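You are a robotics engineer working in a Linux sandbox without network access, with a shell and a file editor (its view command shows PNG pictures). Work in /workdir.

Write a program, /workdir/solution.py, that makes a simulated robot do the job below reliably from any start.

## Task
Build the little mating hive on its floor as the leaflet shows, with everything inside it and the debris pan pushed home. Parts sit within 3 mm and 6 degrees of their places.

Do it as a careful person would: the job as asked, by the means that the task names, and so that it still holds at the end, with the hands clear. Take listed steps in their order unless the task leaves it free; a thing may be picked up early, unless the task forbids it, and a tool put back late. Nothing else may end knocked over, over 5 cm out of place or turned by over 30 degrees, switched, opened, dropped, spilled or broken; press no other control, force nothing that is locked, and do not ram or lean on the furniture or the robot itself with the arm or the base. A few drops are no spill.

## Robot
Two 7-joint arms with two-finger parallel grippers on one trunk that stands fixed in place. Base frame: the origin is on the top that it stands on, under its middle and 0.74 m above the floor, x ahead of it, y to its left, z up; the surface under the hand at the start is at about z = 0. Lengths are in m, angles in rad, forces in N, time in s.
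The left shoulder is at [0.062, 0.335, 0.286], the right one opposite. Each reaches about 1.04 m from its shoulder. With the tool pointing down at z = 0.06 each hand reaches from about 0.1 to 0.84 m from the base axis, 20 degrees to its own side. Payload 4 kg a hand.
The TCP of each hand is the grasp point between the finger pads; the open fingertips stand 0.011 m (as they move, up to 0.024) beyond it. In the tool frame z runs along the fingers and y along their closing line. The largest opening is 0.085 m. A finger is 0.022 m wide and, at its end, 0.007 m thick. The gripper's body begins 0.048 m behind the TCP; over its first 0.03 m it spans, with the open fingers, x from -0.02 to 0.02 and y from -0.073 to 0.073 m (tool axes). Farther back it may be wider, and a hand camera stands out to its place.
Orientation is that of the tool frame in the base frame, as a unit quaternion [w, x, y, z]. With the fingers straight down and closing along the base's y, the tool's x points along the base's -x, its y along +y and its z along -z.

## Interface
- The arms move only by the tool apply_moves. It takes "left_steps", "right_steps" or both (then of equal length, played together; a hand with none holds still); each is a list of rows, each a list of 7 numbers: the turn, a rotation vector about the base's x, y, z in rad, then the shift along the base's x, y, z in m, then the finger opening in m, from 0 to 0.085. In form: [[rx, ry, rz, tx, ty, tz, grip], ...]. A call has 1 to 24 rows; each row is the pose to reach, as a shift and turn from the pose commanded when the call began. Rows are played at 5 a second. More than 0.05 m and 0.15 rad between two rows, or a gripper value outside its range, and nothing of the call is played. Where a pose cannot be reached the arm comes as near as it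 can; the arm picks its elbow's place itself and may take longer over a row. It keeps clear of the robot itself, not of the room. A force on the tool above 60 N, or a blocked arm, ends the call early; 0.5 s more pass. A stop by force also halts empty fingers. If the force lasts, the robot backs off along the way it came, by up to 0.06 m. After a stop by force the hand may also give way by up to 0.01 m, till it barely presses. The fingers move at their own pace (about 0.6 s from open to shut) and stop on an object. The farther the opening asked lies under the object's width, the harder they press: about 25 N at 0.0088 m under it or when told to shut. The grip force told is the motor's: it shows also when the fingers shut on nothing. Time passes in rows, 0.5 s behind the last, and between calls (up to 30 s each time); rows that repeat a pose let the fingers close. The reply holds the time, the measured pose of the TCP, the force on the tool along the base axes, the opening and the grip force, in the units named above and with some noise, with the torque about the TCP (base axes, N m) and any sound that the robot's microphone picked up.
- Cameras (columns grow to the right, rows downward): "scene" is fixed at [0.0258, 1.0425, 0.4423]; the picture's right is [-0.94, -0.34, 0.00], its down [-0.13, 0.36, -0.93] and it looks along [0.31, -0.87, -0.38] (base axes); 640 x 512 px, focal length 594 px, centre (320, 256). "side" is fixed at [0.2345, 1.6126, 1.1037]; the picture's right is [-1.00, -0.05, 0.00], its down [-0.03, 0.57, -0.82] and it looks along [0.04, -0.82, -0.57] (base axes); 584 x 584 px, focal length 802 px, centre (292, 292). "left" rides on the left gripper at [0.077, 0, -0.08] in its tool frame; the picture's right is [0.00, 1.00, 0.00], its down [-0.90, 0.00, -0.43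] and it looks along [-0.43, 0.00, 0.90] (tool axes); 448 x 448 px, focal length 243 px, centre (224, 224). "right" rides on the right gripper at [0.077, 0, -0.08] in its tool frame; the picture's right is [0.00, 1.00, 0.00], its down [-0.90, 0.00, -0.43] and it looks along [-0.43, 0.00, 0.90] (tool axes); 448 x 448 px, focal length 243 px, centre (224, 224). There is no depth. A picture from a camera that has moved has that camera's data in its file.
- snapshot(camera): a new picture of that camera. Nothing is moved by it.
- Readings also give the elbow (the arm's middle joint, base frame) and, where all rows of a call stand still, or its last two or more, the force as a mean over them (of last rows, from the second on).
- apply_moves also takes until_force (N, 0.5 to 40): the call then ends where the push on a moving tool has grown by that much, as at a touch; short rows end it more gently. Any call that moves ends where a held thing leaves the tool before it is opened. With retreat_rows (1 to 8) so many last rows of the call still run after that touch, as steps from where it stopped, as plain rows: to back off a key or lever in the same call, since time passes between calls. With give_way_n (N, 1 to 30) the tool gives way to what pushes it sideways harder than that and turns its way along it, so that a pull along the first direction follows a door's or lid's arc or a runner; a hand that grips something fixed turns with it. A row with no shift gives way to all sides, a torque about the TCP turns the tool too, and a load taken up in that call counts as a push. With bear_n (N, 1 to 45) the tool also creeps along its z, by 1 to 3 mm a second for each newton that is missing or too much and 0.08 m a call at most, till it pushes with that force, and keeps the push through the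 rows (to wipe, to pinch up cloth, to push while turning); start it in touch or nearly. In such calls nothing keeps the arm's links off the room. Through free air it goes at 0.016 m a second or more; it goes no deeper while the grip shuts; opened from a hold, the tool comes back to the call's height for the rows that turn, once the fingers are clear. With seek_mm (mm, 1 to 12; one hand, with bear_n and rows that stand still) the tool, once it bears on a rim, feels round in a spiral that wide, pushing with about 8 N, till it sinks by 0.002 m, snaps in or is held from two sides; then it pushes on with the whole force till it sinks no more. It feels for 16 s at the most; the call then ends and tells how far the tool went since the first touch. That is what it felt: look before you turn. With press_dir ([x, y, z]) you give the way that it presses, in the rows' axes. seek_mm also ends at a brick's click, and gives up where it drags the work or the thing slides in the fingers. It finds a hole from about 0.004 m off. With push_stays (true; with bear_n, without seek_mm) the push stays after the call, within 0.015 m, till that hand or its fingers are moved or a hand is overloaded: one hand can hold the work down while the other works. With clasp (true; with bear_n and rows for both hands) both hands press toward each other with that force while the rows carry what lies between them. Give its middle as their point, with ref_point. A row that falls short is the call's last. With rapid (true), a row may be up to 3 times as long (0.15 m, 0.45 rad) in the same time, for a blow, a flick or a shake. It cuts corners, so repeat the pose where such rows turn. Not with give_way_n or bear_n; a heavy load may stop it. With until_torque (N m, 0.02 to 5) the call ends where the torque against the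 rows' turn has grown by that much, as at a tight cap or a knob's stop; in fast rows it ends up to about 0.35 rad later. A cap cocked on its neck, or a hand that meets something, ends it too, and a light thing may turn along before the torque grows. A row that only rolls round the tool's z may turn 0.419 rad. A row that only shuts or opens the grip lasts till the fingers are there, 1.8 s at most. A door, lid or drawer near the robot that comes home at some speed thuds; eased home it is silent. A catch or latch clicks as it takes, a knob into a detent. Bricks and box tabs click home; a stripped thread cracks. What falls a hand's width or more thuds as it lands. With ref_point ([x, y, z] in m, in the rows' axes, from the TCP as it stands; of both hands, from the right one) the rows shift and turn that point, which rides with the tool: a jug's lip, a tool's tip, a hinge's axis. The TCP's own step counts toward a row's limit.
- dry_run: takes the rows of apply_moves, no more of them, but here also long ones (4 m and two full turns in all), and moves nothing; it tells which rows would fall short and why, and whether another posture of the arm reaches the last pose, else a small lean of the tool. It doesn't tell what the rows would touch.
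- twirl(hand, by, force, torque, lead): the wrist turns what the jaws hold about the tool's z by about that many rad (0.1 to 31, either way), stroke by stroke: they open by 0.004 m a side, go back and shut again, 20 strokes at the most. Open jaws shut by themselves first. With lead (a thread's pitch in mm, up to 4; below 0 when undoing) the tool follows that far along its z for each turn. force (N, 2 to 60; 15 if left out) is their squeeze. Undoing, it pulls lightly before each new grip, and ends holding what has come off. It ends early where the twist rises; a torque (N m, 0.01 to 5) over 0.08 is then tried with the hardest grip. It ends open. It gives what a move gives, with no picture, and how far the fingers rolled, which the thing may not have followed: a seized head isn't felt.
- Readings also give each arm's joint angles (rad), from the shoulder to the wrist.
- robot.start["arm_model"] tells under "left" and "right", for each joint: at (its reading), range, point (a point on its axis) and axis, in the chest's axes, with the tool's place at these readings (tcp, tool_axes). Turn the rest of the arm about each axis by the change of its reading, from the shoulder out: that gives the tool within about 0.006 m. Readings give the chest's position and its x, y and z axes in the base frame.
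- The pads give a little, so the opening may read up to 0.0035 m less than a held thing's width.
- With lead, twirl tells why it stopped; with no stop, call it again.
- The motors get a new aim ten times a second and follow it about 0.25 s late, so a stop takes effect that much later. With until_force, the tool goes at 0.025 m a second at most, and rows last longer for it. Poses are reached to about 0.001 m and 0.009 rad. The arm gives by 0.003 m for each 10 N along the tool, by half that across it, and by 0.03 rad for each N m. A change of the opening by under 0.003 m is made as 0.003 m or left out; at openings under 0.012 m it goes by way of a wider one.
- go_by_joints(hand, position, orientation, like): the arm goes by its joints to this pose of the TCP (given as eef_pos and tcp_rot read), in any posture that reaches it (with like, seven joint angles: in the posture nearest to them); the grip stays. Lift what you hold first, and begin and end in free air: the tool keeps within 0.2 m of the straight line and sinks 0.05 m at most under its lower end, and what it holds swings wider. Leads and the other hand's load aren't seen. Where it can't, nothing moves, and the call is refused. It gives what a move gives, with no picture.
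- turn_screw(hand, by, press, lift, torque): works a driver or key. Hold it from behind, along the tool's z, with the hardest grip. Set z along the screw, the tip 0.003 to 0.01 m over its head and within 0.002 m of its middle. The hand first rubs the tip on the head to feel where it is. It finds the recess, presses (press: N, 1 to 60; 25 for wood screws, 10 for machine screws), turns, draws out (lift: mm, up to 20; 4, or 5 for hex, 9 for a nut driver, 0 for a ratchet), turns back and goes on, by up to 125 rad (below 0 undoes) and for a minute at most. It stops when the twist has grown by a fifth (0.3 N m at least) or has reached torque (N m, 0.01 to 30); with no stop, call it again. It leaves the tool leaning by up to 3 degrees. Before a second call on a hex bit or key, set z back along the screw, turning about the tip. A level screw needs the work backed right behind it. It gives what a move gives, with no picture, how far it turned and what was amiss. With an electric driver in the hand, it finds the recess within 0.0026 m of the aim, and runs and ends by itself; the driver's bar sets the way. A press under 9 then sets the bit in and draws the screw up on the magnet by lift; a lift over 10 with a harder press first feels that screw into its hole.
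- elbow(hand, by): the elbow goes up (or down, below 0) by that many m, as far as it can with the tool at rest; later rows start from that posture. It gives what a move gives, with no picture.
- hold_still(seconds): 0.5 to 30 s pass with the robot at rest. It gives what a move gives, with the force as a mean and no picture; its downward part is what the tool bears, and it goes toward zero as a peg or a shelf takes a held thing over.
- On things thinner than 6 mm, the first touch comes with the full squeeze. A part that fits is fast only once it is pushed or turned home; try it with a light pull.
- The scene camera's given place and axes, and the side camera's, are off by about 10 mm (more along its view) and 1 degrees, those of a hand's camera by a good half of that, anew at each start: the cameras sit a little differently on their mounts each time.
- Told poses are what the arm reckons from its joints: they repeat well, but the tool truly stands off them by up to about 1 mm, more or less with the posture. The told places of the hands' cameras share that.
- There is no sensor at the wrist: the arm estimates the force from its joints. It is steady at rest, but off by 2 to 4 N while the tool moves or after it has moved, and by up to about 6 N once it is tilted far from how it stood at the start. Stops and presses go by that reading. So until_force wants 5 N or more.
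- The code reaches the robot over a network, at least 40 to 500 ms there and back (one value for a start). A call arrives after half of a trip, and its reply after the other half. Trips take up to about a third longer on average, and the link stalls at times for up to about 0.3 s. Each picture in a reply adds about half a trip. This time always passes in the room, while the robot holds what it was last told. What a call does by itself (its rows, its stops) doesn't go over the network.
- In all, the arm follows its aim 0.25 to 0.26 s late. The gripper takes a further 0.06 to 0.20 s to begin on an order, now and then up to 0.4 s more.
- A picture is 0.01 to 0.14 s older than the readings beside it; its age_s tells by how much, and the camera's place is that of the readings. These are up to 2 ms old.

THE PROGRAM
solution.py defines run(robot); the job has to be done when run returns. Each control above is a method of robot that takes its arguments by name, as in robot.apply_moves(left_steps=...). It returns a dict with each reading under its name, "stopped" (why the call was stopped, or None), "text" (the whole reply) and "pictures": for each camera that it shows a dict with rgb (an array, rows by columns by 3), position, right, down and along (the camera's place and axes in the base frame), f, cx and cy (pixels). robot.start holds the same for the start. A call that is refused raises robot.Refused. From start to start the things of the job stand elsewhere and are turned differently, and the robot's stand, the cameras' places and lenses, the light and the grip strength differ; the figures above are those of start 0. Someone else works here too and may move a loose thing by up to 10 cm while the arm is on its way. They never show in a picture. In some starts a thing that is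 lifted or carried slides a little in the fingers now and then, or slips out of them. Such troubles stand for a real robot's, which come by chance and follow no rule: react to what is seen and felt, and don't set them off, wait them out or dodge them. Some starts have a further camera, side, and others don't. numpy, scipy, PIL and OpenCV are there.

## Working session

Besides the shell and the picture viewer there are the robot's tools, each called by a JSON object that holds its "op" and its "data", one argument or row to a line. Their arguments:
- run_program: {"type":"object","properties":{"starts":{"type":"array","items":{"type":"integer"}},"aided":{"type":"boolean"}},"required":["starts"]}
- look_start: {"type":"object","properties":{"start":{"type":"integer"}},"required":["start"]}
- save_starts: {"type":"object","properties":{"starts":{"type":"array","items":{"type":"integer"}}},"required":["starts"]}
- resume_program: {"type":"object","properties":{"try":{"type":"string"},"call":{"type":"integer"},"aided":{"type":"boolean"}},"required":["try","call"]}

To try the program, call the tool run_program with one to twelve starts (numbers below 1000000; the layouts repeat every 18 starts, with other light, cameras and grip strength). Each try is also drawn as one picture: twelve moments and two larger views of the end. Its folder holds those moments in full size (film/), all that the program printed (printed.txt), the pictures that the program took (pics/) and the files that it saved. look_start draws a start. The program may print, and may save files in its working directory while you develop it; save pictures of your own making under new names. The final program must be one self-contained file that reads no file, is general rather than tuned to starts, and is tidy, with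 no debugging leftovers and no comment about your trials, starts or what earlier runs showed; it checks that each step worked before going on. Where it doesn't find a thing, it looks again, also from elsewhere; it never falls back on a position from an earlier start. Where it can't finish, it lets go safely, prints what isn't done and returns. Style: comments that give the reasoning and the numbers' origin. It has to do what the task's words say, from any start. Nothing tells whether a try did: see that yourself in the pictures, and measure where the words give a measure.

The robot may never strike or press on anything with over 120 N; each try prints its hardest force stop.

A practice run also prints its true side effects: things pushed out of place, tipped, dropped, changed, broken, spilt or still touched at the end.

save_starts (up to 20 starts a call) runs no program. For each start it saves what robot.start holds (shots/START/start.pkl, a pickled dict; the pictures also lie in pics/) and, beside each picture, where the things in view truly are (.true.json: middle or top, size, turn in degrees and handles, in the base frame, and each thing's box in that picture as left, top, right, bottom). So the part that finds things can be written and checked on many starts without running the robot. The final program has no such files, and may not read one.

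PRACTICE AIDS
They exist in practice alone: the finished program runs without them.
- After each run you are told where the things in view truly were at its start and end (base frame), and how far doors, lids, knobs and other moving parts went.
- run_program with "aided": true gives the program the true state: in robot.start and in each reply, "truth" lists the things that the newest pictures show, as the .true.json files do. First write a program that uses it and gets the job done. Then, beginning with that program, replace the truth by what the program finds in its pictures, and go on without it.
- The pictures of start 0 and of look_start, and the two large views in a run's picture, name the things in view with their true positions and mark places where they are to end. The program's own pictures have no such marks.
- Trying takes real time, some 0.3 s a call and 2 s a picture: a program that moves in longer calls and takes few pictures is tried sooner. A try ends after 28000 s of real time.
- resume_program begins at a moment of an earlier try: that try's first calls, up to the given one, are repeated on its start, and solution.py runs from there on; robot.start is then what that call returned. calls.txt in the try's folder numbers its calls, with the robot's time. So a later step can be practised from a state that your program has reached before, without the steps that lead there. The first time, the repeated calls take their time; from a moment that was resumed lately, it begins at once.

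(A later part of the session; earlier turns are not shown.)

```bash
cd /workdir; cat src/h_transfer.py
```

```text
# ----------------------------------------------------------------------------
# The leaflet's steps.
# ----------------------------------------------------------------------------
class Step:
    """How one part goes into a seat, given in the frame of a thing of the shape `on` (None: the table).

    turns: in how many ways round it fits.  entry: how many mm above the seat the close fit
    begins.  drop: how many mm above the seat it is let go, where the fingers can't follow.
    free: the places (mm from the seat) by which it comes, the nearest first.
    """

    def __init__(self, shape, seat, on=FLOOR, turns=2, entry=0, drop=0, free=None):
        self.shape, self.seat, self.on, self.entry, self.drop = shape, seat, on, entry, drop
        self.seats = [seat @ flat(0, 0, 2 * np.pi * i / turns) for i in range(turns)]
        # The part is lined up 4 mm over a close fit, or 12 mm over the table.  It comes there from 25 mm over the pins.
        free = free or [EZ * (max(159 - seat[2, 3] / MM, entry + 25) if on in (FLOOR, None) else entry + 55)]
        self.offsets = np.array([EZ * drop, EZ * entry, EZ * (entry + 4 if entry else 12), *free]) * MM
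        # The corners of the part that go in first.
        corners = shape.middle + shape.half * np.array(list(itertools.product((1, -1), repeat=3)))
        self.corners = corners[np.argsort(corners @ seat[2, :3])[:4]]

    def ways(self, frame):
        """For each way round: the part's poses from where it is let go out to free air."""
        return [frame @ np.array([shifted(seat, by) for by in self.offsets]) for seat in self.seats]


def seat(x, y, z, yaw=0.0):
    return flat(x * MM, y * MM, yaw, z * MM)


def set_down(part, at, host=None):
    """The step that puts the part on the table, or between the 22 mm pegs of its rack."""
    return Step(part.shape, at, host and host.shape, turns=1, entry=22 if host else 0)


# The pan is set down 8 mm before its slot, lifted till its nose is 10 mm inside, and pushed home.
PAN_BEFORE = Step(PAN, seat(0, -130, 0), turns=1, free=[(0, -8, 45)])
PAN_STARTED, PAN_HOME = seat(0, -111.7, 4), seat(0, -9.5, 4)
PAN_IN = Step(PAN, PAN_HOME, turns=1)
# The leaflet's order.  The seats are the middles of the grooves, pockets and notches.
STEPS = [
    PAN_BEFORE,
    Step(FEEDER, seat(58.4, 0, DECK), entry=4),
    Step(CANDY, seat(0, 0, 2), FEEDER, entry=78, drop=56),
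    Step(END_WALL, seat(98, 0, DECK, np.pi / 2), entry=100),
    Step(ENTRANCE_WALL, seat(-98, 0, DECK, np.pi / 2), entry=100),
    Step(SIDE_WALL, seat(0, 58, DECK), turns=1, entry=100),
    Step(SIDE_WALL, seat(0, -58, DECK), turns=1, entry=100),
    Step(EXCLUDER, seat(23.9, 0, DECK), entry=10),
    # Its pocket lies only 3 mm off the entrance wall, so the block comes in from outside.
    Step(BLOCK, seat(-111, 0, DECK), entry=4, free=[(-20, 0, 35), (-20, 0, 80)]),
    *(Step(FRAME, seat(x, 0, EAVES - 10 - 77), entry=10, drop=2.5) for x in (-0.1, -33.2, -66.1)),
    Step(CROWN, seat(0, 0, EAVES), turns=1, entry=8),
    Step(CELL, seat(-49.6, 0, 6 - 31), CROWN, turns=6, entry=31, drop=5),
    Step(ROOF, seat(0, 0, 117), entry=31),
]

# ----------------------------------------------------------------------------
# Choosing how a thing is taken from one place to another.
# ----------------------------------------------------------------------------
# How one grasp works out at one place: the arm's postures (with the open hand drawn
# back, then along the way), the opening of the jaws there, and the cost.
Fit = collections.namedtuple("Fit", "way postures opening cost")
Transfer = collections.namedtuple("Transfer", "hand grasp take give cost")

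# By how much the jaws open wider than the thing, with what that costs: to come down
# round a thing takes more room than to let go of it.
TO_TAKE = (24 * MM, 0), (14 * MM, 0.4), (8 * MM, 1.2)
TO_GIVE = (12 * MM, 0), (6 * MM, 0.2), (3.5 * MM, 0.6)


def fits(rig, hand, part, way, choices, margins, standing_at=None, least=0.0):
    """Those of the grasps that work all along a way of the part's poses, each with its Fit.

    The way starts where the part rests; the open hand is drawn back from there as far as the way rises.
    least is the room that the fingers must have; under 5 mm costs a little, under 1.5 mm much.
    """
    choices = list(choices)
    if not choices:
        return {}
    tools = way @ np.array([grasp.tool for grasp in choices])[:, None]
    widths = np.array([grasp.width for grasp in choices])
    leans = np.arccos(np.clip(-tools[:, 0, 2, 2], -1, 1))
    costs = np.where(leans < 1.75, (leans / 0.55) ** 2, np.inf)
    space = rig.space(hand, [part], whole=False)
    space.load, space.gap = NO_BALLS, WIDE / 2
    resting = Thing(part.name, part.shape, way[0] if standing_at is None else standing_at)
    backs = np.array([0, 0.012, 0.025, 0.05, 0.08, (way[-1] - way[0])[2, 3]])
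    drawn_back = shifted(tools[:, :1], backs[:, None] * way_off(tools[:, 0], [grasp.straight for grasp in choices])[:, None])
    openings = np.zeros(len(choices))
    for width in np.unique(widths):
        these = np.flatnonzero((widths == width) & np.isfinite(costs))
        if len(these) == 0:
            continue
        above = drawn_back[these]
        closed = np.minimum.reduce([
            room_from_things(placed(tools[these], finger_balls(width)), space.things).min(1),
            room_from_things(placed(np.hstack([above, tools[these]]), HAND_BALLS), space.things).min(1) - 2 * MM,
            room_from_things(placed(above, HAND_BALLS), [resting]).min(1) - 2 * MM])
        best = np.full(len(these), np.inf)
        for margin, cost in margins:
            todo = np.flatnonzero((best > cost + 0.3) & (closed > least))
            opening = min(width + margin, WIDE)
            balls = placed(above[todo], finger_balls(opening))
            room = np.minimum(room_from_things(balls, space.things).min(1), closed[todo])
            # Beside the thing itself the open fingers have only the room that their opening gives.
            feasible = (room > least) & (room_from_things(balls, [resting]).min(1) > MM)
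            total = np.where(feasible, cost + 150 * (5 * MM - room).clip(0) + 2000 * (1.5 * MM - room).clip(0), np.inf)
            openings[these[todo[total < best[todo]]]] = opening
            best[todo] = np.minimum(best[todo], total)
        costs[these] += best
    good = np.flatnonzero(np.isfinite(costs))
    postures, arm_costs = space.postures(np.hstack([drawn_back[good, -1:], tools[good]]))
    return {choices[i]: Fit(way, q, openings[i], costs[i] + cost)
            for i, q, cost in zip(good, postures, arm_costs) if np.isfinite(cost)}


def cheapest(tables):
    """For each grasp the best of its fits in several tables, each table with an added cost."""
    best = {}
    for table, extra in tables:
        for grasp, found in table.items():
            if grasp not in best or found.cost + extra < best[grasp].cost:
                best[grasp] = found._replace(cost=found.cost + extra)
    return best


def takings(rig, hand, part, at, choices):
    """Those of the grasps by which the hand can pick the part up from a pose.

    It is lifted clear of everything (150 mm) if the arm reaches that far, else of the
    racks' pegs.  A light thing that lies at the end of the arm's reach may also be met
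    askew, since the closing jaws square it up.
    """
    high = fits(rig, hand, part, raised(at, [0, 0.07, 0.15]), choices, TO_TAKE)
    rest = [grasp for grasp in choices if grasp not in high]
    tables = [(high, 0), (fits(rig, hand, part, raised(at, [0, 0.05]), rest, TO_TAKE), 0.8)]
    if part.shape in (BLOCK, CANDY) and not any(table for table, _ in tables):
        for askew in np.linspace(-0.55, 0.55, 12):
            way = raised(pose(at[:3, 3], turn(EZ * askew) @ at[:3, :3]), [0, 0.05])
            tables.append((fits(rig, hand, part, way, GRASPS[part.shape], [(45 * MM, 0), (30 * MM, 0.3)], at), 1 + 4 * abs(askew)))
    return cheapest(tables)


def givings(rig, hand, part, ways, choices, **limits):
    """Those of the grasps by which the hand can bring the part to the end of one of these ways."""
    return cheapest([(fits(rig, hand, part, way, choices, TO_GIVE, **limits), 0) for way in ways])


def best_transfer(rig, part, ways, takes):
    """The best way to bring the part along one of these ways, given each hand's takings; or None."""
    found = []
    for hand, take in takes.items():
        for grasp, give in givings(rig, hand, part, ways, take).items():
            swing = np.linalg.norm((take[grasp].postures[-1] - give.postures[-1]) * LEVERS)
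            found.append(Transfer(hand, grasp, take[grasp], give, grasp.cost + take[grasp].cost + give.cost + 0.2 * swing))
    return min(found, key=lambda transfer: transfer.cost, default=None)


# From hand to hand: the jaws open this much wider than the part, and come and go along
# the fingers by these stages.  One such change is reckoned as dear as one by way of the table.
PASSING_MARGIN = 14 * MM
PASSING_BACKS = shifted(np.eye(4), -np.outer([0, 0.02, 0.045, 0.08], EZ))
PASSING_COST = 7


def relays(shape, held, choices):
    """Those of the grasps by which a second hand can take a part out of the held grasp, each with its cost."""
    def balls(grasps):
        return np.array([placed(grasp.tool @ PASSING_BACKS, open_hand(grasp.width + PASSING_MARGIN)) for grasp in grasps])

    # Hands that point within 60 degrees of the same way are in each other's way.
    choices = [grasp for grasp in choices if grasp.tool[:3, 2] @ held.tool[:3, 2] < 0.5]
    if not choices:
        return {}
    coming, going = balls(choices), balls([held])[0]
    rooms = np.minimum(room_from_balls(coming, going[0]).min(1), room_from_balls(coming[:, 0], going.reshape(-1, 4)))
    free = room_from_things(coming, [Thing("part", shape, np.eye(4))], False).min(1) > MM
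    return {grasp: PASSING_COST + grasp.cost + 200 * max(0, 0.03 - room)
            for grasp, room, clear in zip(choices, rooms, free) if clear and room > 8 * MM}


def onward(shape, held, theirs, mine=None):
    """Costs and grasps for the other hand, best first, that lead on from the held grasp to the
    seat: to one of their givings, or failing that to any pinch and back to one of mine."""
    options = [(cost + theirs[grasp].cost, grasp) for grasp, cost in relays(shape, held, theirs).items()]
    if mine and not options:
        between = relays(shape, held, DICE.permutation(pinches(shape))[:150])
        for grasp in sorted(between, key=between.get)[:15]:
            options += [(between[grasp] + cost, grasp) for cost, _ in onward(shape, grasp, mine)[:1]]
    return sorted(options, key=lambda option: option[0])


def meeting(rig, hand, grasp):
    """Postures, as near and as drawn back, for the hand and for the other one that is to take its load by this grasp; or None.

    The part is shown high over the table between the arms, with no hand pointing upward
    or toward its own shoulder, and hanging so that it has little cause to swing between any pads.
    """
    part, hands, count = hand.load, (hand, rig.other(hand)), 4000
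    R = Rotation.random(count, DICE).as_matrix()
    middles = DICE.uniform([0.28, -0.15, 0.28], [0.52, 0.15, 0.42], (count, 3))
    tools = poses_of(R, middles - R @ part.shape.middle) @ np.array([inverse(part.at), grasp.tool])[:, None]
    costs = 0.5 * np.arccos(R[:, 2] @ part.T[2, :3])
    for one, T in zip(hands, tools):
        outward, lever = unit((middles - one.arm.shoulder) * [1, 1, 0]), middles - T[:, :3, 3]
        costs += 2 * (T[:, 2, 2] + 0.4).clip(0) + (0.3 - (T[:, :3, 2] * outward).sum(1)).clip(0) + 40 * abs(np.cross(lever, T[:, :3, 1])[:, 2])
    tools, costs, postures = tools[:, np.argsort(costs)[:120]], np.sort(costs)[:120], []
    for one, T in zip(hands, tools):
        q, arm_costs = rig.space(one, [part], whole=False).postures(T[:, None] @ PASSING_BACKS[[0, -1]], hand_too=True)
        costs += arm_costs
        postures.append(q)
    for i in np.argsort(costs)[:np.isfinite(costs).sum()]:
        first, second = (one.arm.balls(q[i], WIDE / 2) for one, q in zip(hands, postures))
        limbs = len(hand.arm.limbs)
        if min(room_from_balls(a[:, :limbs], b.reshape(-1, 4)).min() for a, b in ((first, second), (second, first))) > 0.03:
            return postures[0][i], postures[1][i]
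    return None


def reach_cost(rig, points):
    """For points on the table: how far each is outside the ring round an arm's column in
    which that arm works easily from above; summed over the arms, with the better one doubled."""
    spans = np.array([np.linalg.norm(points[..., :2] - hand.arm.shoulder[:2], axis=-1) for hand in rig.hands])
    outside = (0.30 - spans).clip(0) + (spans - 0.62).clip(0)
    return outside.sum(0) + outside.min(0)


def free_places(rig, rest, balls, others, wanted, turns):
    """This resting pose and others like it on a 25 mm grid, at which these balls of a thing lie
    on the table and touch nothing, with a cost that grows as room and reach fall short."""
    grid = np.mgrid[0.1:0.8:0.025, -0.5:0.5:0.025].reshape(2, -1).T
    poses = np.tile([flat(0, 0, yaw - yaw_of(rest)) @ rest for yaw in np.arange(turns) * 2 * np.pi / turns], (len(grid), 1, 1))
    poses[:, :2, 3] = np.repeat(grid, turns, 0)
    poses = np.vstack([[rest], poses])
    poses = poses[reach_cost(rig, poses[:, :3, 3]) < 0.45]
    robot = np.vstack([POLE_BALLS] + [hand.column() for hand in rig.hands])
    costs = []
    for i in range(0, len(poses), 500):
        spread = placed(poses[i:i + 500], balls)
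        room = np.minimum(room_from_things(spread, others, table=False), room_from_balls(spread, robot) - 0.02)
        on_table = rig.world.on_table(spread[..., :2].reshape(-1, 2), 0.01).reshape(len(spread), -1).all(1)
        costs.append(np.where(on_table & (room > 6 * MM), 3 * (1 - room / wanted).clip(0) ** 2, np.inf)
                     + 10 * reach_cost(rig, spread).mean(1))
    costs = np.concatenate(costs)
    return poses[np.isfinite(costs)], costs[np.isfinite(costs)]


def spread_out(poses, costs):
    """The poses, cheapest first, leaving out those within 60 mm and 35 degrees of a cheaper one."""
    poses = poses[np.argsort(costs)]
    while len(poses):
        yield poses[0]
        far = np.linalg.norm(poses[:, :2, 3] - poses[0, :2, 3], axis=1) > 0.06
        poses = poses[far | ((poses[:, :3, :3] * poses[0, :3, :3]).sum((1, 2)) < 1 + 2 * math.cos(0.6))]
```

```bash
cd /workdir; cat src/e_world.py src/dd_hunt.py
```

```text
# ----------------------------------------------------------------------------
# What is known of the table.
# ----------------------------------------------------------------------------
HALF_TURN = flat(0, 0, np.pi)
UPRIGHT = [np.eye(4)]


def lying(shape, *turns):
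    """The poses in which the shape rests on the table after each of these turns (degrees)."""
    rotations = [turn(np.radians(vector)) for vector in turns]
    return [pose(-R @ shape.middle * [1, 1, 0] - EZ * (shape.edges[:, :3] @ R[2]).min(), R) for R in rotations]


# How far a thing may be off, as turns and shifts.  In the jaws it lies flat against the pads,
# but may slide down and turn between them; in a seat it keeps within the play of grooves or pegs,
# unless it has been left sitting askew or high.
IN_JAWS = np.array([0.005, 0.08, 0.008, 0.8 * MM, 0.6 * MM, 3 * MM])
SEATED = np.array([0.005, 0.005, 0.005, 0.5 * MM, 0.5 * MM, 0.5 * MM])
IN_RACK = np.array([0.02, 0.02, 0.02, 2 * MM, 2 * MM, 0.5 * MM])
IN_SLOT = np.array([0.003, 0.003, 0.008, 0.7 * MM, 3 * MM, 0.4 * MM])
ASKEW = np.array([0.02, 0.02, 0.03, 2 * MM, 2 * MM, 3 * MM])
FALLEN = np.repeat([0.05, 3 * MM], 3)

# A thing whose pictures score this much is taken without trying other places.
SURE = 0.58
# How far a thing is looked for that someone has moved (by up to 0.1 m).
MOVED = 0.14
RESTS = {CELL: UPRIGHT + lying(CELL, (0, 76, 0)), BLOCK: UPRIGHT + lying(BLOCK, (0, 90, 0), (90, 0, 0))}


class World:
    """The things of the job; those that have been found make up the scene."""

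    def __init__(self):
        def new(name, shape, at=np.eye(4), on=None):
            return Thing(name, shape, at, on)

        self.room = new("room", ROOM)
        self.leaflet, self.table = new("leaflet", LEAFLET, LEAN, self.room), new("table", TABLE, on=self.room)
        self.easel = new("easel", EASEL, on=self.room)
        self.floor, self.pan = new("floor", FLOOR), new("debris pan", PAN)
        self.feeder, self.candy = new("feeder", FEEDER), new("candy", CANDY)
        self.block, self.crown = new("entrance block", BLOCK), new("crown board", CROWN)
        self.cell, self.roof = new("queen cell", CELL), new("roof", ROOF)
        self.stand = new("cell stand", CELL_STAND)
        # The racks hold their parts 44 and 46 mm apart, on a base 8 mm thick.
        self.wall_rack, self.frame_rack = new("wall rack", WALL_RACK), new("frame rack", FRAME_RACK)
        walls = zip(("entrance wall", "end wall", "side wall", "side wall"), (ENTRANCE_WALL, END_WALL, SIDE_WALL, SIDE_WALL))
        self.entrance_wall, self.end_wall, *self.side_walls = (
            new(name, shape, flat(0, (44 * i - 66) * MM, z=8 * MM), self.wall_rack) for i, (name, shape) in enumerate(walls))
        frames = zip(("frame", "frame", "frame", "excluder"), (FRAME, FRAME, FRAME, EXCLUDER))
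        *self.frames, self.excluder = (
            new(name, shape, flat((46 * i - 69) * MM, 0, z=8 * MM), self.frame_rack) for i, (name, shape) in enumerate(frames))
        self.things = [thing for value in vars(self).values() for thing in np.atleast_1d(value)]
        # The arms also keep clear of what stands for the things that haven't been seen.
        self.scene, self.unseen = [], []

    def on_table(self, places, margin=0.0):
        """Which places lie on the table, as far as that is known."""
        if self.room not in self.scene:
            return np.linalg.norm(places - [0.3, 0], axis=1) < 0.9
        local = carry(inverse(self.room.T), np.c_[places, np.zeros(len(places))])[:, :2]
        return ((local > TABLE.least[:2] + margin) & (local < TABLE.most[:2] - margin)).all(1)

    def forget(self, thing):
        self.scene = [other for other in self.scene if other not in family(thing, self.things)]

    def telling(self, thing):
        """What is looked for to find the thing: the racks' bases are of the table's colour,
        so their parts speak for them."""
        group = family(thing, self.things)
        return group if thing.shape in GRASPS else [member for member in group[1:] if member is not self.easel] or group

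    def admit(self, thing):
        self.scene += [member for member in family(thing, self.things) if member is not self.table and member not in self.scene]

    def find(self, thing, views, near=None, first=False):
        """Search the views for the thing with what rides on it; if found, it joins the scene.

        near is a place and a distance to keep to.  With first, it is first tried where it was.
        """
        def within(places):
            return self.on_table(places) & (near is None or np.linalg.norm(places - near[0][:2], axis=1) < near[1])

        was = thing.T
        self.forget(thing)
        best = self.confirm(thing, views, False) if first else 0
        best_pose = thing.T if best else was
        for rest in RESTS.get(thing.shape, UPRIGHT):
            if best > SURE:
                break
            thing.T = rest
            for rank, move in enumerate(likely_places(views, self.scene, self.telling(thing), within, 4)):
                thing.T = move @ rest
                score = self.confirm(thing, views) * (0.97 - 0.07 * rank)
                if score > best:
                    best, best_pose = score, thing.T
        thing.T = best_pose
        thing.turn_toward(was)
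        if best > 0:
            self.admit(thing)
        return best > 0

    def confirm(self, thing, views, turning=True):
        """Fit the thing from where it is thought to be; zero if the pictures don't bear it out."""
        scene, telling = list(dict.fromkeys(self.scene + family(thing, self.things))), self.telling(thing)
        views, free = sorted(views, key=lambda v: -v.worth(telling))[:4], {thing: standing(15 * MM, 0.2)}
        start, around = thing.T, np.linspace(-1, 1, 13) * (4 * MM + 0.08 * thing.shape.radius)

        def fitted(motion, carefully=False):
            thing.T = motion @ start
            with on_trial(views):
                if carefully:
                    careful_fit(views, scene, free, [telling])
                else:
                    fit(views, scene, free, telling, (20, 16, 12, 9, 7, 6) * (thing is self.room) + (4, 3, 2, 1.5, 1.5))
                return support(views, scene, telling), thing.T

        found, thing.T = best = fitted(np.eye(4))
        if found.score < GOOD and found.colours > 0.3 and thing is not self.room:
            thing.T = start
            motions = likely_motions(views, scene, telling, pose(thing.middle()), 0, 0, np.linspace(-0.2, 0.2, 21), around, around, 0)
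            found, thing.T = best = max([best, *map(fitted, motions[:2])], key=lambda option: option[0])
            if 0.25 < found.score < GOOD:
                found, thing.T = max(best, fitted(thing.T @ inverse(start), True), key=lambda option: option[0])
        if turning and thing.shape in (CROWN, FLOOR):
            self.orient(thing, views, scene)
        NOTE("confirm", thing.name, thing.T, found)
        # Where the table meets the dark walls, much of its edge doesn't show; in deep shade paint has to speak for a thing.
        enough = 0.3 if thing is self.room or not turning and found.colours > 0.9 and thing.shape in (CELL, BLOCK) else 0.45
        return found.score if found.edges > enough and found.colours > 0.3 and found.length > 25 else 0

    def square_room(self, views):
        """The leaflet stands up to 0.1 m off the table's middle and a little askew: so when
        the two have been found together, each is fitted by itself."""
        poses = []
        for thing in self.table, self.leaflet:
            motions = likely_motions(views, self.scene, [thing], self.room.T, 0, 0, np.arange(-0.18, 0.18, 0.012),
                                     np.arange(-54, 43, 6) * MM, np.arange(-132, 133, 6) * MM, 0)
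            poses.append([*motions, np.eye(4)][0] @ level(self.room.T))
        self.room.T, self.easel.T = poses
        self.leaflet.T = self.easel.T @ LEAN

    def hunt(self, part, views, reach):
        """Search the views for a part that may lie any way within this reach; if found, it joins the scene, loose.

        If only its colour is found, it is left there for the next search to start from.
        """
        def fitted(T, doubt=FALLEN, favour=1.0):
            part.T = T
            with on_trial(views):
                fit(views, scene, {part: doubt}, [part], (4, 3, 2.5, 2, 1.5, 1.5, 1.5))
                found = support(views, scene, [part])
            # Nothing floats.  Of two poses that fit, the one that accounts for more edges is right.
            if room_from_things(placed(part.T, shape.skin[:, :4] * [1, 1, 1, 0]), self.scene) > 8 * MM:
                found = Support(0, 0, 0, 0)
            merit = max(0, found.edges - 0.4) * found.length * found.colours * favour
            return (merit, hunt.scores(part.T[None], True)[0]), part.T, found

        def best():
            return max(options, key=lambda option: option[0])[1:]

        part.fix_to(None)
        self.forget(part)
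        was, shape, scene = part.T, part.shape, self.scene + [part]
        hunt = Hunt(views, self.scene, shape, was, self.table)
        options = [fitted(T) for T in (was, *hunt.best(reach, True), *hunt.best(reach, False))]
        options += [fitted(T) for T in best()[0] @ shape.flips]
        # A part that seems to lie nearly flat on the table does so, unless that fits clearly worse.
        options += [fitted(shape.rested(T), standing(3 * MM, 0.05), 1.15) for _, T, _ in options if not differ(shape.rested(T), T, 8 * MM, 0.2)]
        T, found = best()
        NOTE("hunt", part.name, T, np.array(found))
        part.T = T if found.colours > 0.6 else was
        if found.edges < FAIR or found.colours < 0.35 or found.length < 150:
            return False
        # A plain box is the same either way up.  The feeder's open end is told from its
        # bottom by the corners inside, of which 0.4 and more show where they are and under 0.2 where not.
        ways = T, T @ pose(2 * shape.middle, turn(EX * np.pi))
        if shape is FEEDER:
            insides = [support(views, self.scene + [lining], [lining]) for lining in (Thing("lining", LINING, way) for way in ways)]
            T = ways[np.argmax([(inside.edges - 0.25) * inside.length for inside in insides])]
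        part.T = max(ways, key=lambda way: way[2, 2]) if len(shape.low) == 1 else T
        self.admit(part)
        return True

    def review(self, views, place, built):
        """See whether the parts round a place where something has fallen still stand as they did."""
        self.refresh(views, place, [])
        for part in [thing for thing in self.scene if thing.shape in GRASPS and thing not in (self.floor, *built)]:
            carrier, at = part.on, part.at
            if math.dist(part.middle()[:2], place[:2]) > 0.25:
                continue
            with on_trial(views):
                fit(views, self.scene, {part: SEATED}, [part])
                found, part.at = support(views, self.scene, [part]), at
            if found.length > 200 and found.edges < SURE:
                was = part.T
                if not self.hunt(part, views, 0.2) or not differ(part.T, was, 2 * MM, 0.03):
                    part.on, part.at = carrier, at
                    self.admit(part)

    def follow(self, part, views, swing):
        """Look for a held part that may have slid by up to 36 mm and swung round the pads by up to this angle."""
        def fitted(motion):
            part.T = motion @ was
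            with on_trial(views):
                careful_fit(views, self.scene, {part: IN_JAWS}, [[part]])
                return support(views, self.scene, [part]).score, part.T

        was, to_beat = part.T, support(views, self.scene, [part]).score + 0.1
        motions = likely_motions(views, self.scene, [part], part.pivot(), 0, np.arange(-swing, swing, 0.025), 0,
                                 np.linspace(-4, 4, 5) * MM, 0, np.arange(-6, 37, 1.5) * MM)
        score, found = max(map(fitted, motions), key=lambda option: option[0], default=(0, was))
        NOTE("   wide", score, to_beat, apart(found, was))
        part.T = found if score > to_beat else was

    def in_sight(self, thing, views):
        """The share of the thing's upper faces that the best of the views would show."""
        points = np.vstack([carry(t.T, t.shape.skin[t.shape.skin[:, 3:6] @ t.T[2, :3] > 0.4][::5, :3]) for t in self.telling(thing)])
        others = [other for other in self.scene if other not in family(thing, self.things)]
        return max(view.visible(carry(inverse(view.T), points), others).mean() for view in views)

    def refresh(self, views, place, but):
        """Bring up to date what else is in good sight near this place."""
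        for thing in list(self.scene):
            if (thing.on is None and thing not in (self.room, *but) and math.dist(thing.middle(), place) < 0.3
                    and self.in_sight(thing, views) > 0.8):
                self.find(thing, views, (thing.middle(), MOVED), True)
                self.admit(thing)

    def orient(self, thing, views, scene):
        """Of the two ways round that a nearly symmetric thing may stand, take the one that fits."""
        ways, scores = (thing.T, thing.T @ HALF_TURN), []
        for thing.T in ways:
            scores.append(support(views, scene, [thing]).edges)
        thing.T = ways[np.argmax(scores)]
def NOTE(*a): pass

# ----------------------------------------------------------------------------
# Hunting for a part that has fallen.  It may lie or lean any way, so poses are
# drawn at random where the pictures show its colour, and the best are bred on.
# ----------------------------------------------------------------------------
class Hunt:
    """Scores many poses of one shape against some views at once."""

    def __init__(self, views, scene, shape, was, table):
        self.views, self.shape, self.was = views, shape, was
        skin = DICE.permutation(shape.skin[shape.skin[:, 6] != PLAIN])[:320]
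        # Faces that look at another of the shape's own hardly ever show.
        ahead = skin[:, None, :3] + np.arange(1, 110, 1.5)[:, None] * MM * skin[:, None, 3:6]
        self.skin = np.float32(skin[shape.distance(ahead.reshape(-1, 3)).reshape(len(skin), -1).min(1) > 0][:160])
        self.edges = np.float32(DICE.permutation(shape.edges[shape.edges[:, 6:9].any(1)])[:160])
        self.colours, self.kinds = np.unique(self.skin[:, 6].astype(int), return_inverse=True)
        self.corners = shape.balls[:16, :3]
        self.depths = [view.depths(scene) for view in views]
        # A pixel speaks for the part if it has its colour and against it if not.  Its colour counts for little
        # if the table has it too, and for nothing past the table's edge or where a known thing of that colour stands.
        self.votes = []
        for view in views:
            own, most = 1 - 0.7 * view.likeness(VENEER), view.depths([table]) < 9
            votes = [np.minimum(view.likeness(colour) * own - 0.4, most) * (view.depths([t for t in scene if colour in t.shape.colours]) == 9)
                     for colour in self.colours]
            # Blurred, the votes draw poses from farther off.
            self.votes.append([np.array([cv2.GaussianBlur(np.float32(vote), (0, 0), blur) for vote in votes]) for blur in (3, 0.5)])

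    def pictured(self, i, points):
        """Row and column of points (camera axes) in a view, and whether they show there."""
        view = self.views[i]
        pixels = view.pixels(points)
        column, row = np.moveaxis(pixels.clip(0, 2 * view.centre) + 0.5, -1, 0).astype(int)
        inside = (abs(pixels[..., 0] - view.centre[0]) < view.centre[0]) & (abs(pixels[..., 1] - view.centre[1]) < view.centre[1])
        return row, column, inside & (points[..., 2] > 0.05) & (self.depths[i][row, column] > points[..., 2] - 3 * MM)

    def scores(self, poses, sharp=False):
        """The votes of the pixels that each pose covers; if sharp, also the edges under its edges."""
        total = np.zeros(len(poses))
        for i, view in enumerate(self.views):
            to_camera = np.float32(inverse(view.T) @ poses)
            R, origin = to_camera[:, :3, :3].swapaxes(1, 2), to_camera[:, None, :3, 3]
            eye = np.float32(-origin @ R.swapaxes(1, 2) - self.shape.middle)
            toward = unit(eye)
            row, column, shown = self.pictured(i, self.skin[:, :3] @ R + origin)
            facing = (toward[:, 0] @ self.skin[:, 3:6].T).clip(0)
            # A nearer pose covers more pixels; at 0.3 m it counts once.
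            size = 0.18 / ((eye[:, 0] ** 2).sum(1) + 0.09)
            total += 4 * size * (self.votes[i][sharp][self.kinds, row, column] * facing * shown).mean(1)
            if sharp:
                points = (self.edges[:, :3] + self.shape.bevel * self.edges[:, 6:9]) @ R + origin
                row, column, shown = self.pictured(i, points)
                run = view.pixels(points + self.edges[:, 3:6] @ R * MM) - view.pixels(points)
                way = (np.arctan2(run[..., 1], run[..., 0]) * 8 / np.pi).round().astype(int) % 8
                # An edge shows if one of the two faces that meet in it does.
                shown &= (toward * self.edges[:, 6:9] < 0).any(2)
                total += 0.5 * ((view.edge_maps[way, row, column] - 0.4) * shown).mean(1)
        return total / len(self.views)

    def shaken(self, poses, sizes, grounded):
        """The poses, turned about the middle and shifted so that the ends move by about these sizes; if grounded, along the table only."""
        shape, (turns, shifts) = self.shape, DICE.normal(0, 1, (2, len(poses), 3)) * np.reshape(sizes, (-1, 1))
        R = Rotation.from_rotvec(turns * (EZ if grounded else 1) / shape.radius).as_matrix() @ poses[:, :3, :3]
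        places = poses[:, :3, 3] + (poses[:, :3, :3] - R) @ shape.middle + 0.6 * shifts
        on_table = -(R[:, 2] @ self.corners.T).min(1)
        places[:, 2] = on_table if grounded else np.maximum(places[:, 2], on_table - MM)
        return poses_of(R, places)

    def drawn(self, reach, count, grounded):
        """Poses near where the part was, and poses with a point of it on a spot of its colour."""
        shape = self.shape
        spots = self.was[:3, 3] * [1, 1, 0] + DICE.uniform([-reach, -reach, 0], [reach, reach, 2 * shape.radius if grounded else 0.16], (200000, 3))
        votes = np.zeros(len(spots))
        for i, view in enumerate(self.views):
            row, column, shown = self.pictured(i, carry(inverse(view.T), spots))
            votes += self.votes[i][0][:, row, column].max(0) * shown
        spots = DICE.choice(spots[np.argsort(-votes)[:int(30000 * shape.radius ** 1.5) + 20]], count)
        rests = np.array([shape.rested(pose(rotation=R))[:3, :3] for R in QUARTER_TURNS])
        R = spins(EZ, DICE.uniform(0, 2 * np.pi, count)) @ DICE.choice(np.vstack([rests, QUARTER_TURNS]), count)
        anywhere = poses_of(R, spots - (R @ DICE.choice(self.skin[:, :3], count)[..., None])[..., 0])
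        poses = np.vstack([anywhere, np.tile(shape.rested(self.was) if grounded else self.was, (count // 4, 1, 1))])
        return self.shaken(poses, 0.5 * shape.radius * DICE.uniform(0, 1, len(poses)) ** 2, grounded)

    def distinct(self, poses, scores, count):
        """The best of the poses, leaving out those that take up the same room as a better one."""
        spans = abs(poses[:, :3, :3]) @ self.shape.half
        marks = np.c_[poses[:, :3, :3] @ self.shape.middle + poses[:, :3, 3], spans]
        chosen, left = [], np.argsort(-scores)
        while len(left) and len(chosen) < count:
            chosen.append(left[0])
            left = left[np.linalg.norm(marks[left] - marks[left[0]], axis=1) > 0.12 * self.shape.radius]
        return poses[chosen]

    def bred(self, poses, sizes, sharp, grounded):
        """Each pose is replaced by the best of 40 shaken copies, once for each size; also tells the scores."""
        for size in sizes:
            copies = self.shaken(np.repeat(poses, 40, 0), np.tile(np.linspace(0, 1.5 * size, 40), len(poses)), grounded)
            scores = self.scores(copies, sharp).reshape(-1, 40)
            poses = copies[40 * np.arange(len(poses)) + scores.argmax(1)]
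        return poses, scores.max(1)

    def best(self, reach, grounded):
        """A few likely poses within this reach; if grounded, of those that rest on the table."""
        shape, poses = self.shape, self.drawn(reach, 8000, grounded)
        poses = self.distinct(poses, np.concatenate([self.scores(some) for some in np.array_split(poses, 8)]), 50)
        poses = self.distinct(*self.bred(poses, np.geomspace(0.2, 0.04, 6 if grounded else 12) * shape.radius, False, grounded), 16)
        poses = self.distinct(*self.bred(poses, np.geomspace(5, 1.5, 8) * MM, True, grounded), 3)
        poses, scores = self.bred((poses[:, None] @ shape.flips).reshape(-1, 4, 4), np.geomspace(3, 0.7, 10) * MM, True, grounded)
        return poses[np.argsort(-scores)[:6]]
```

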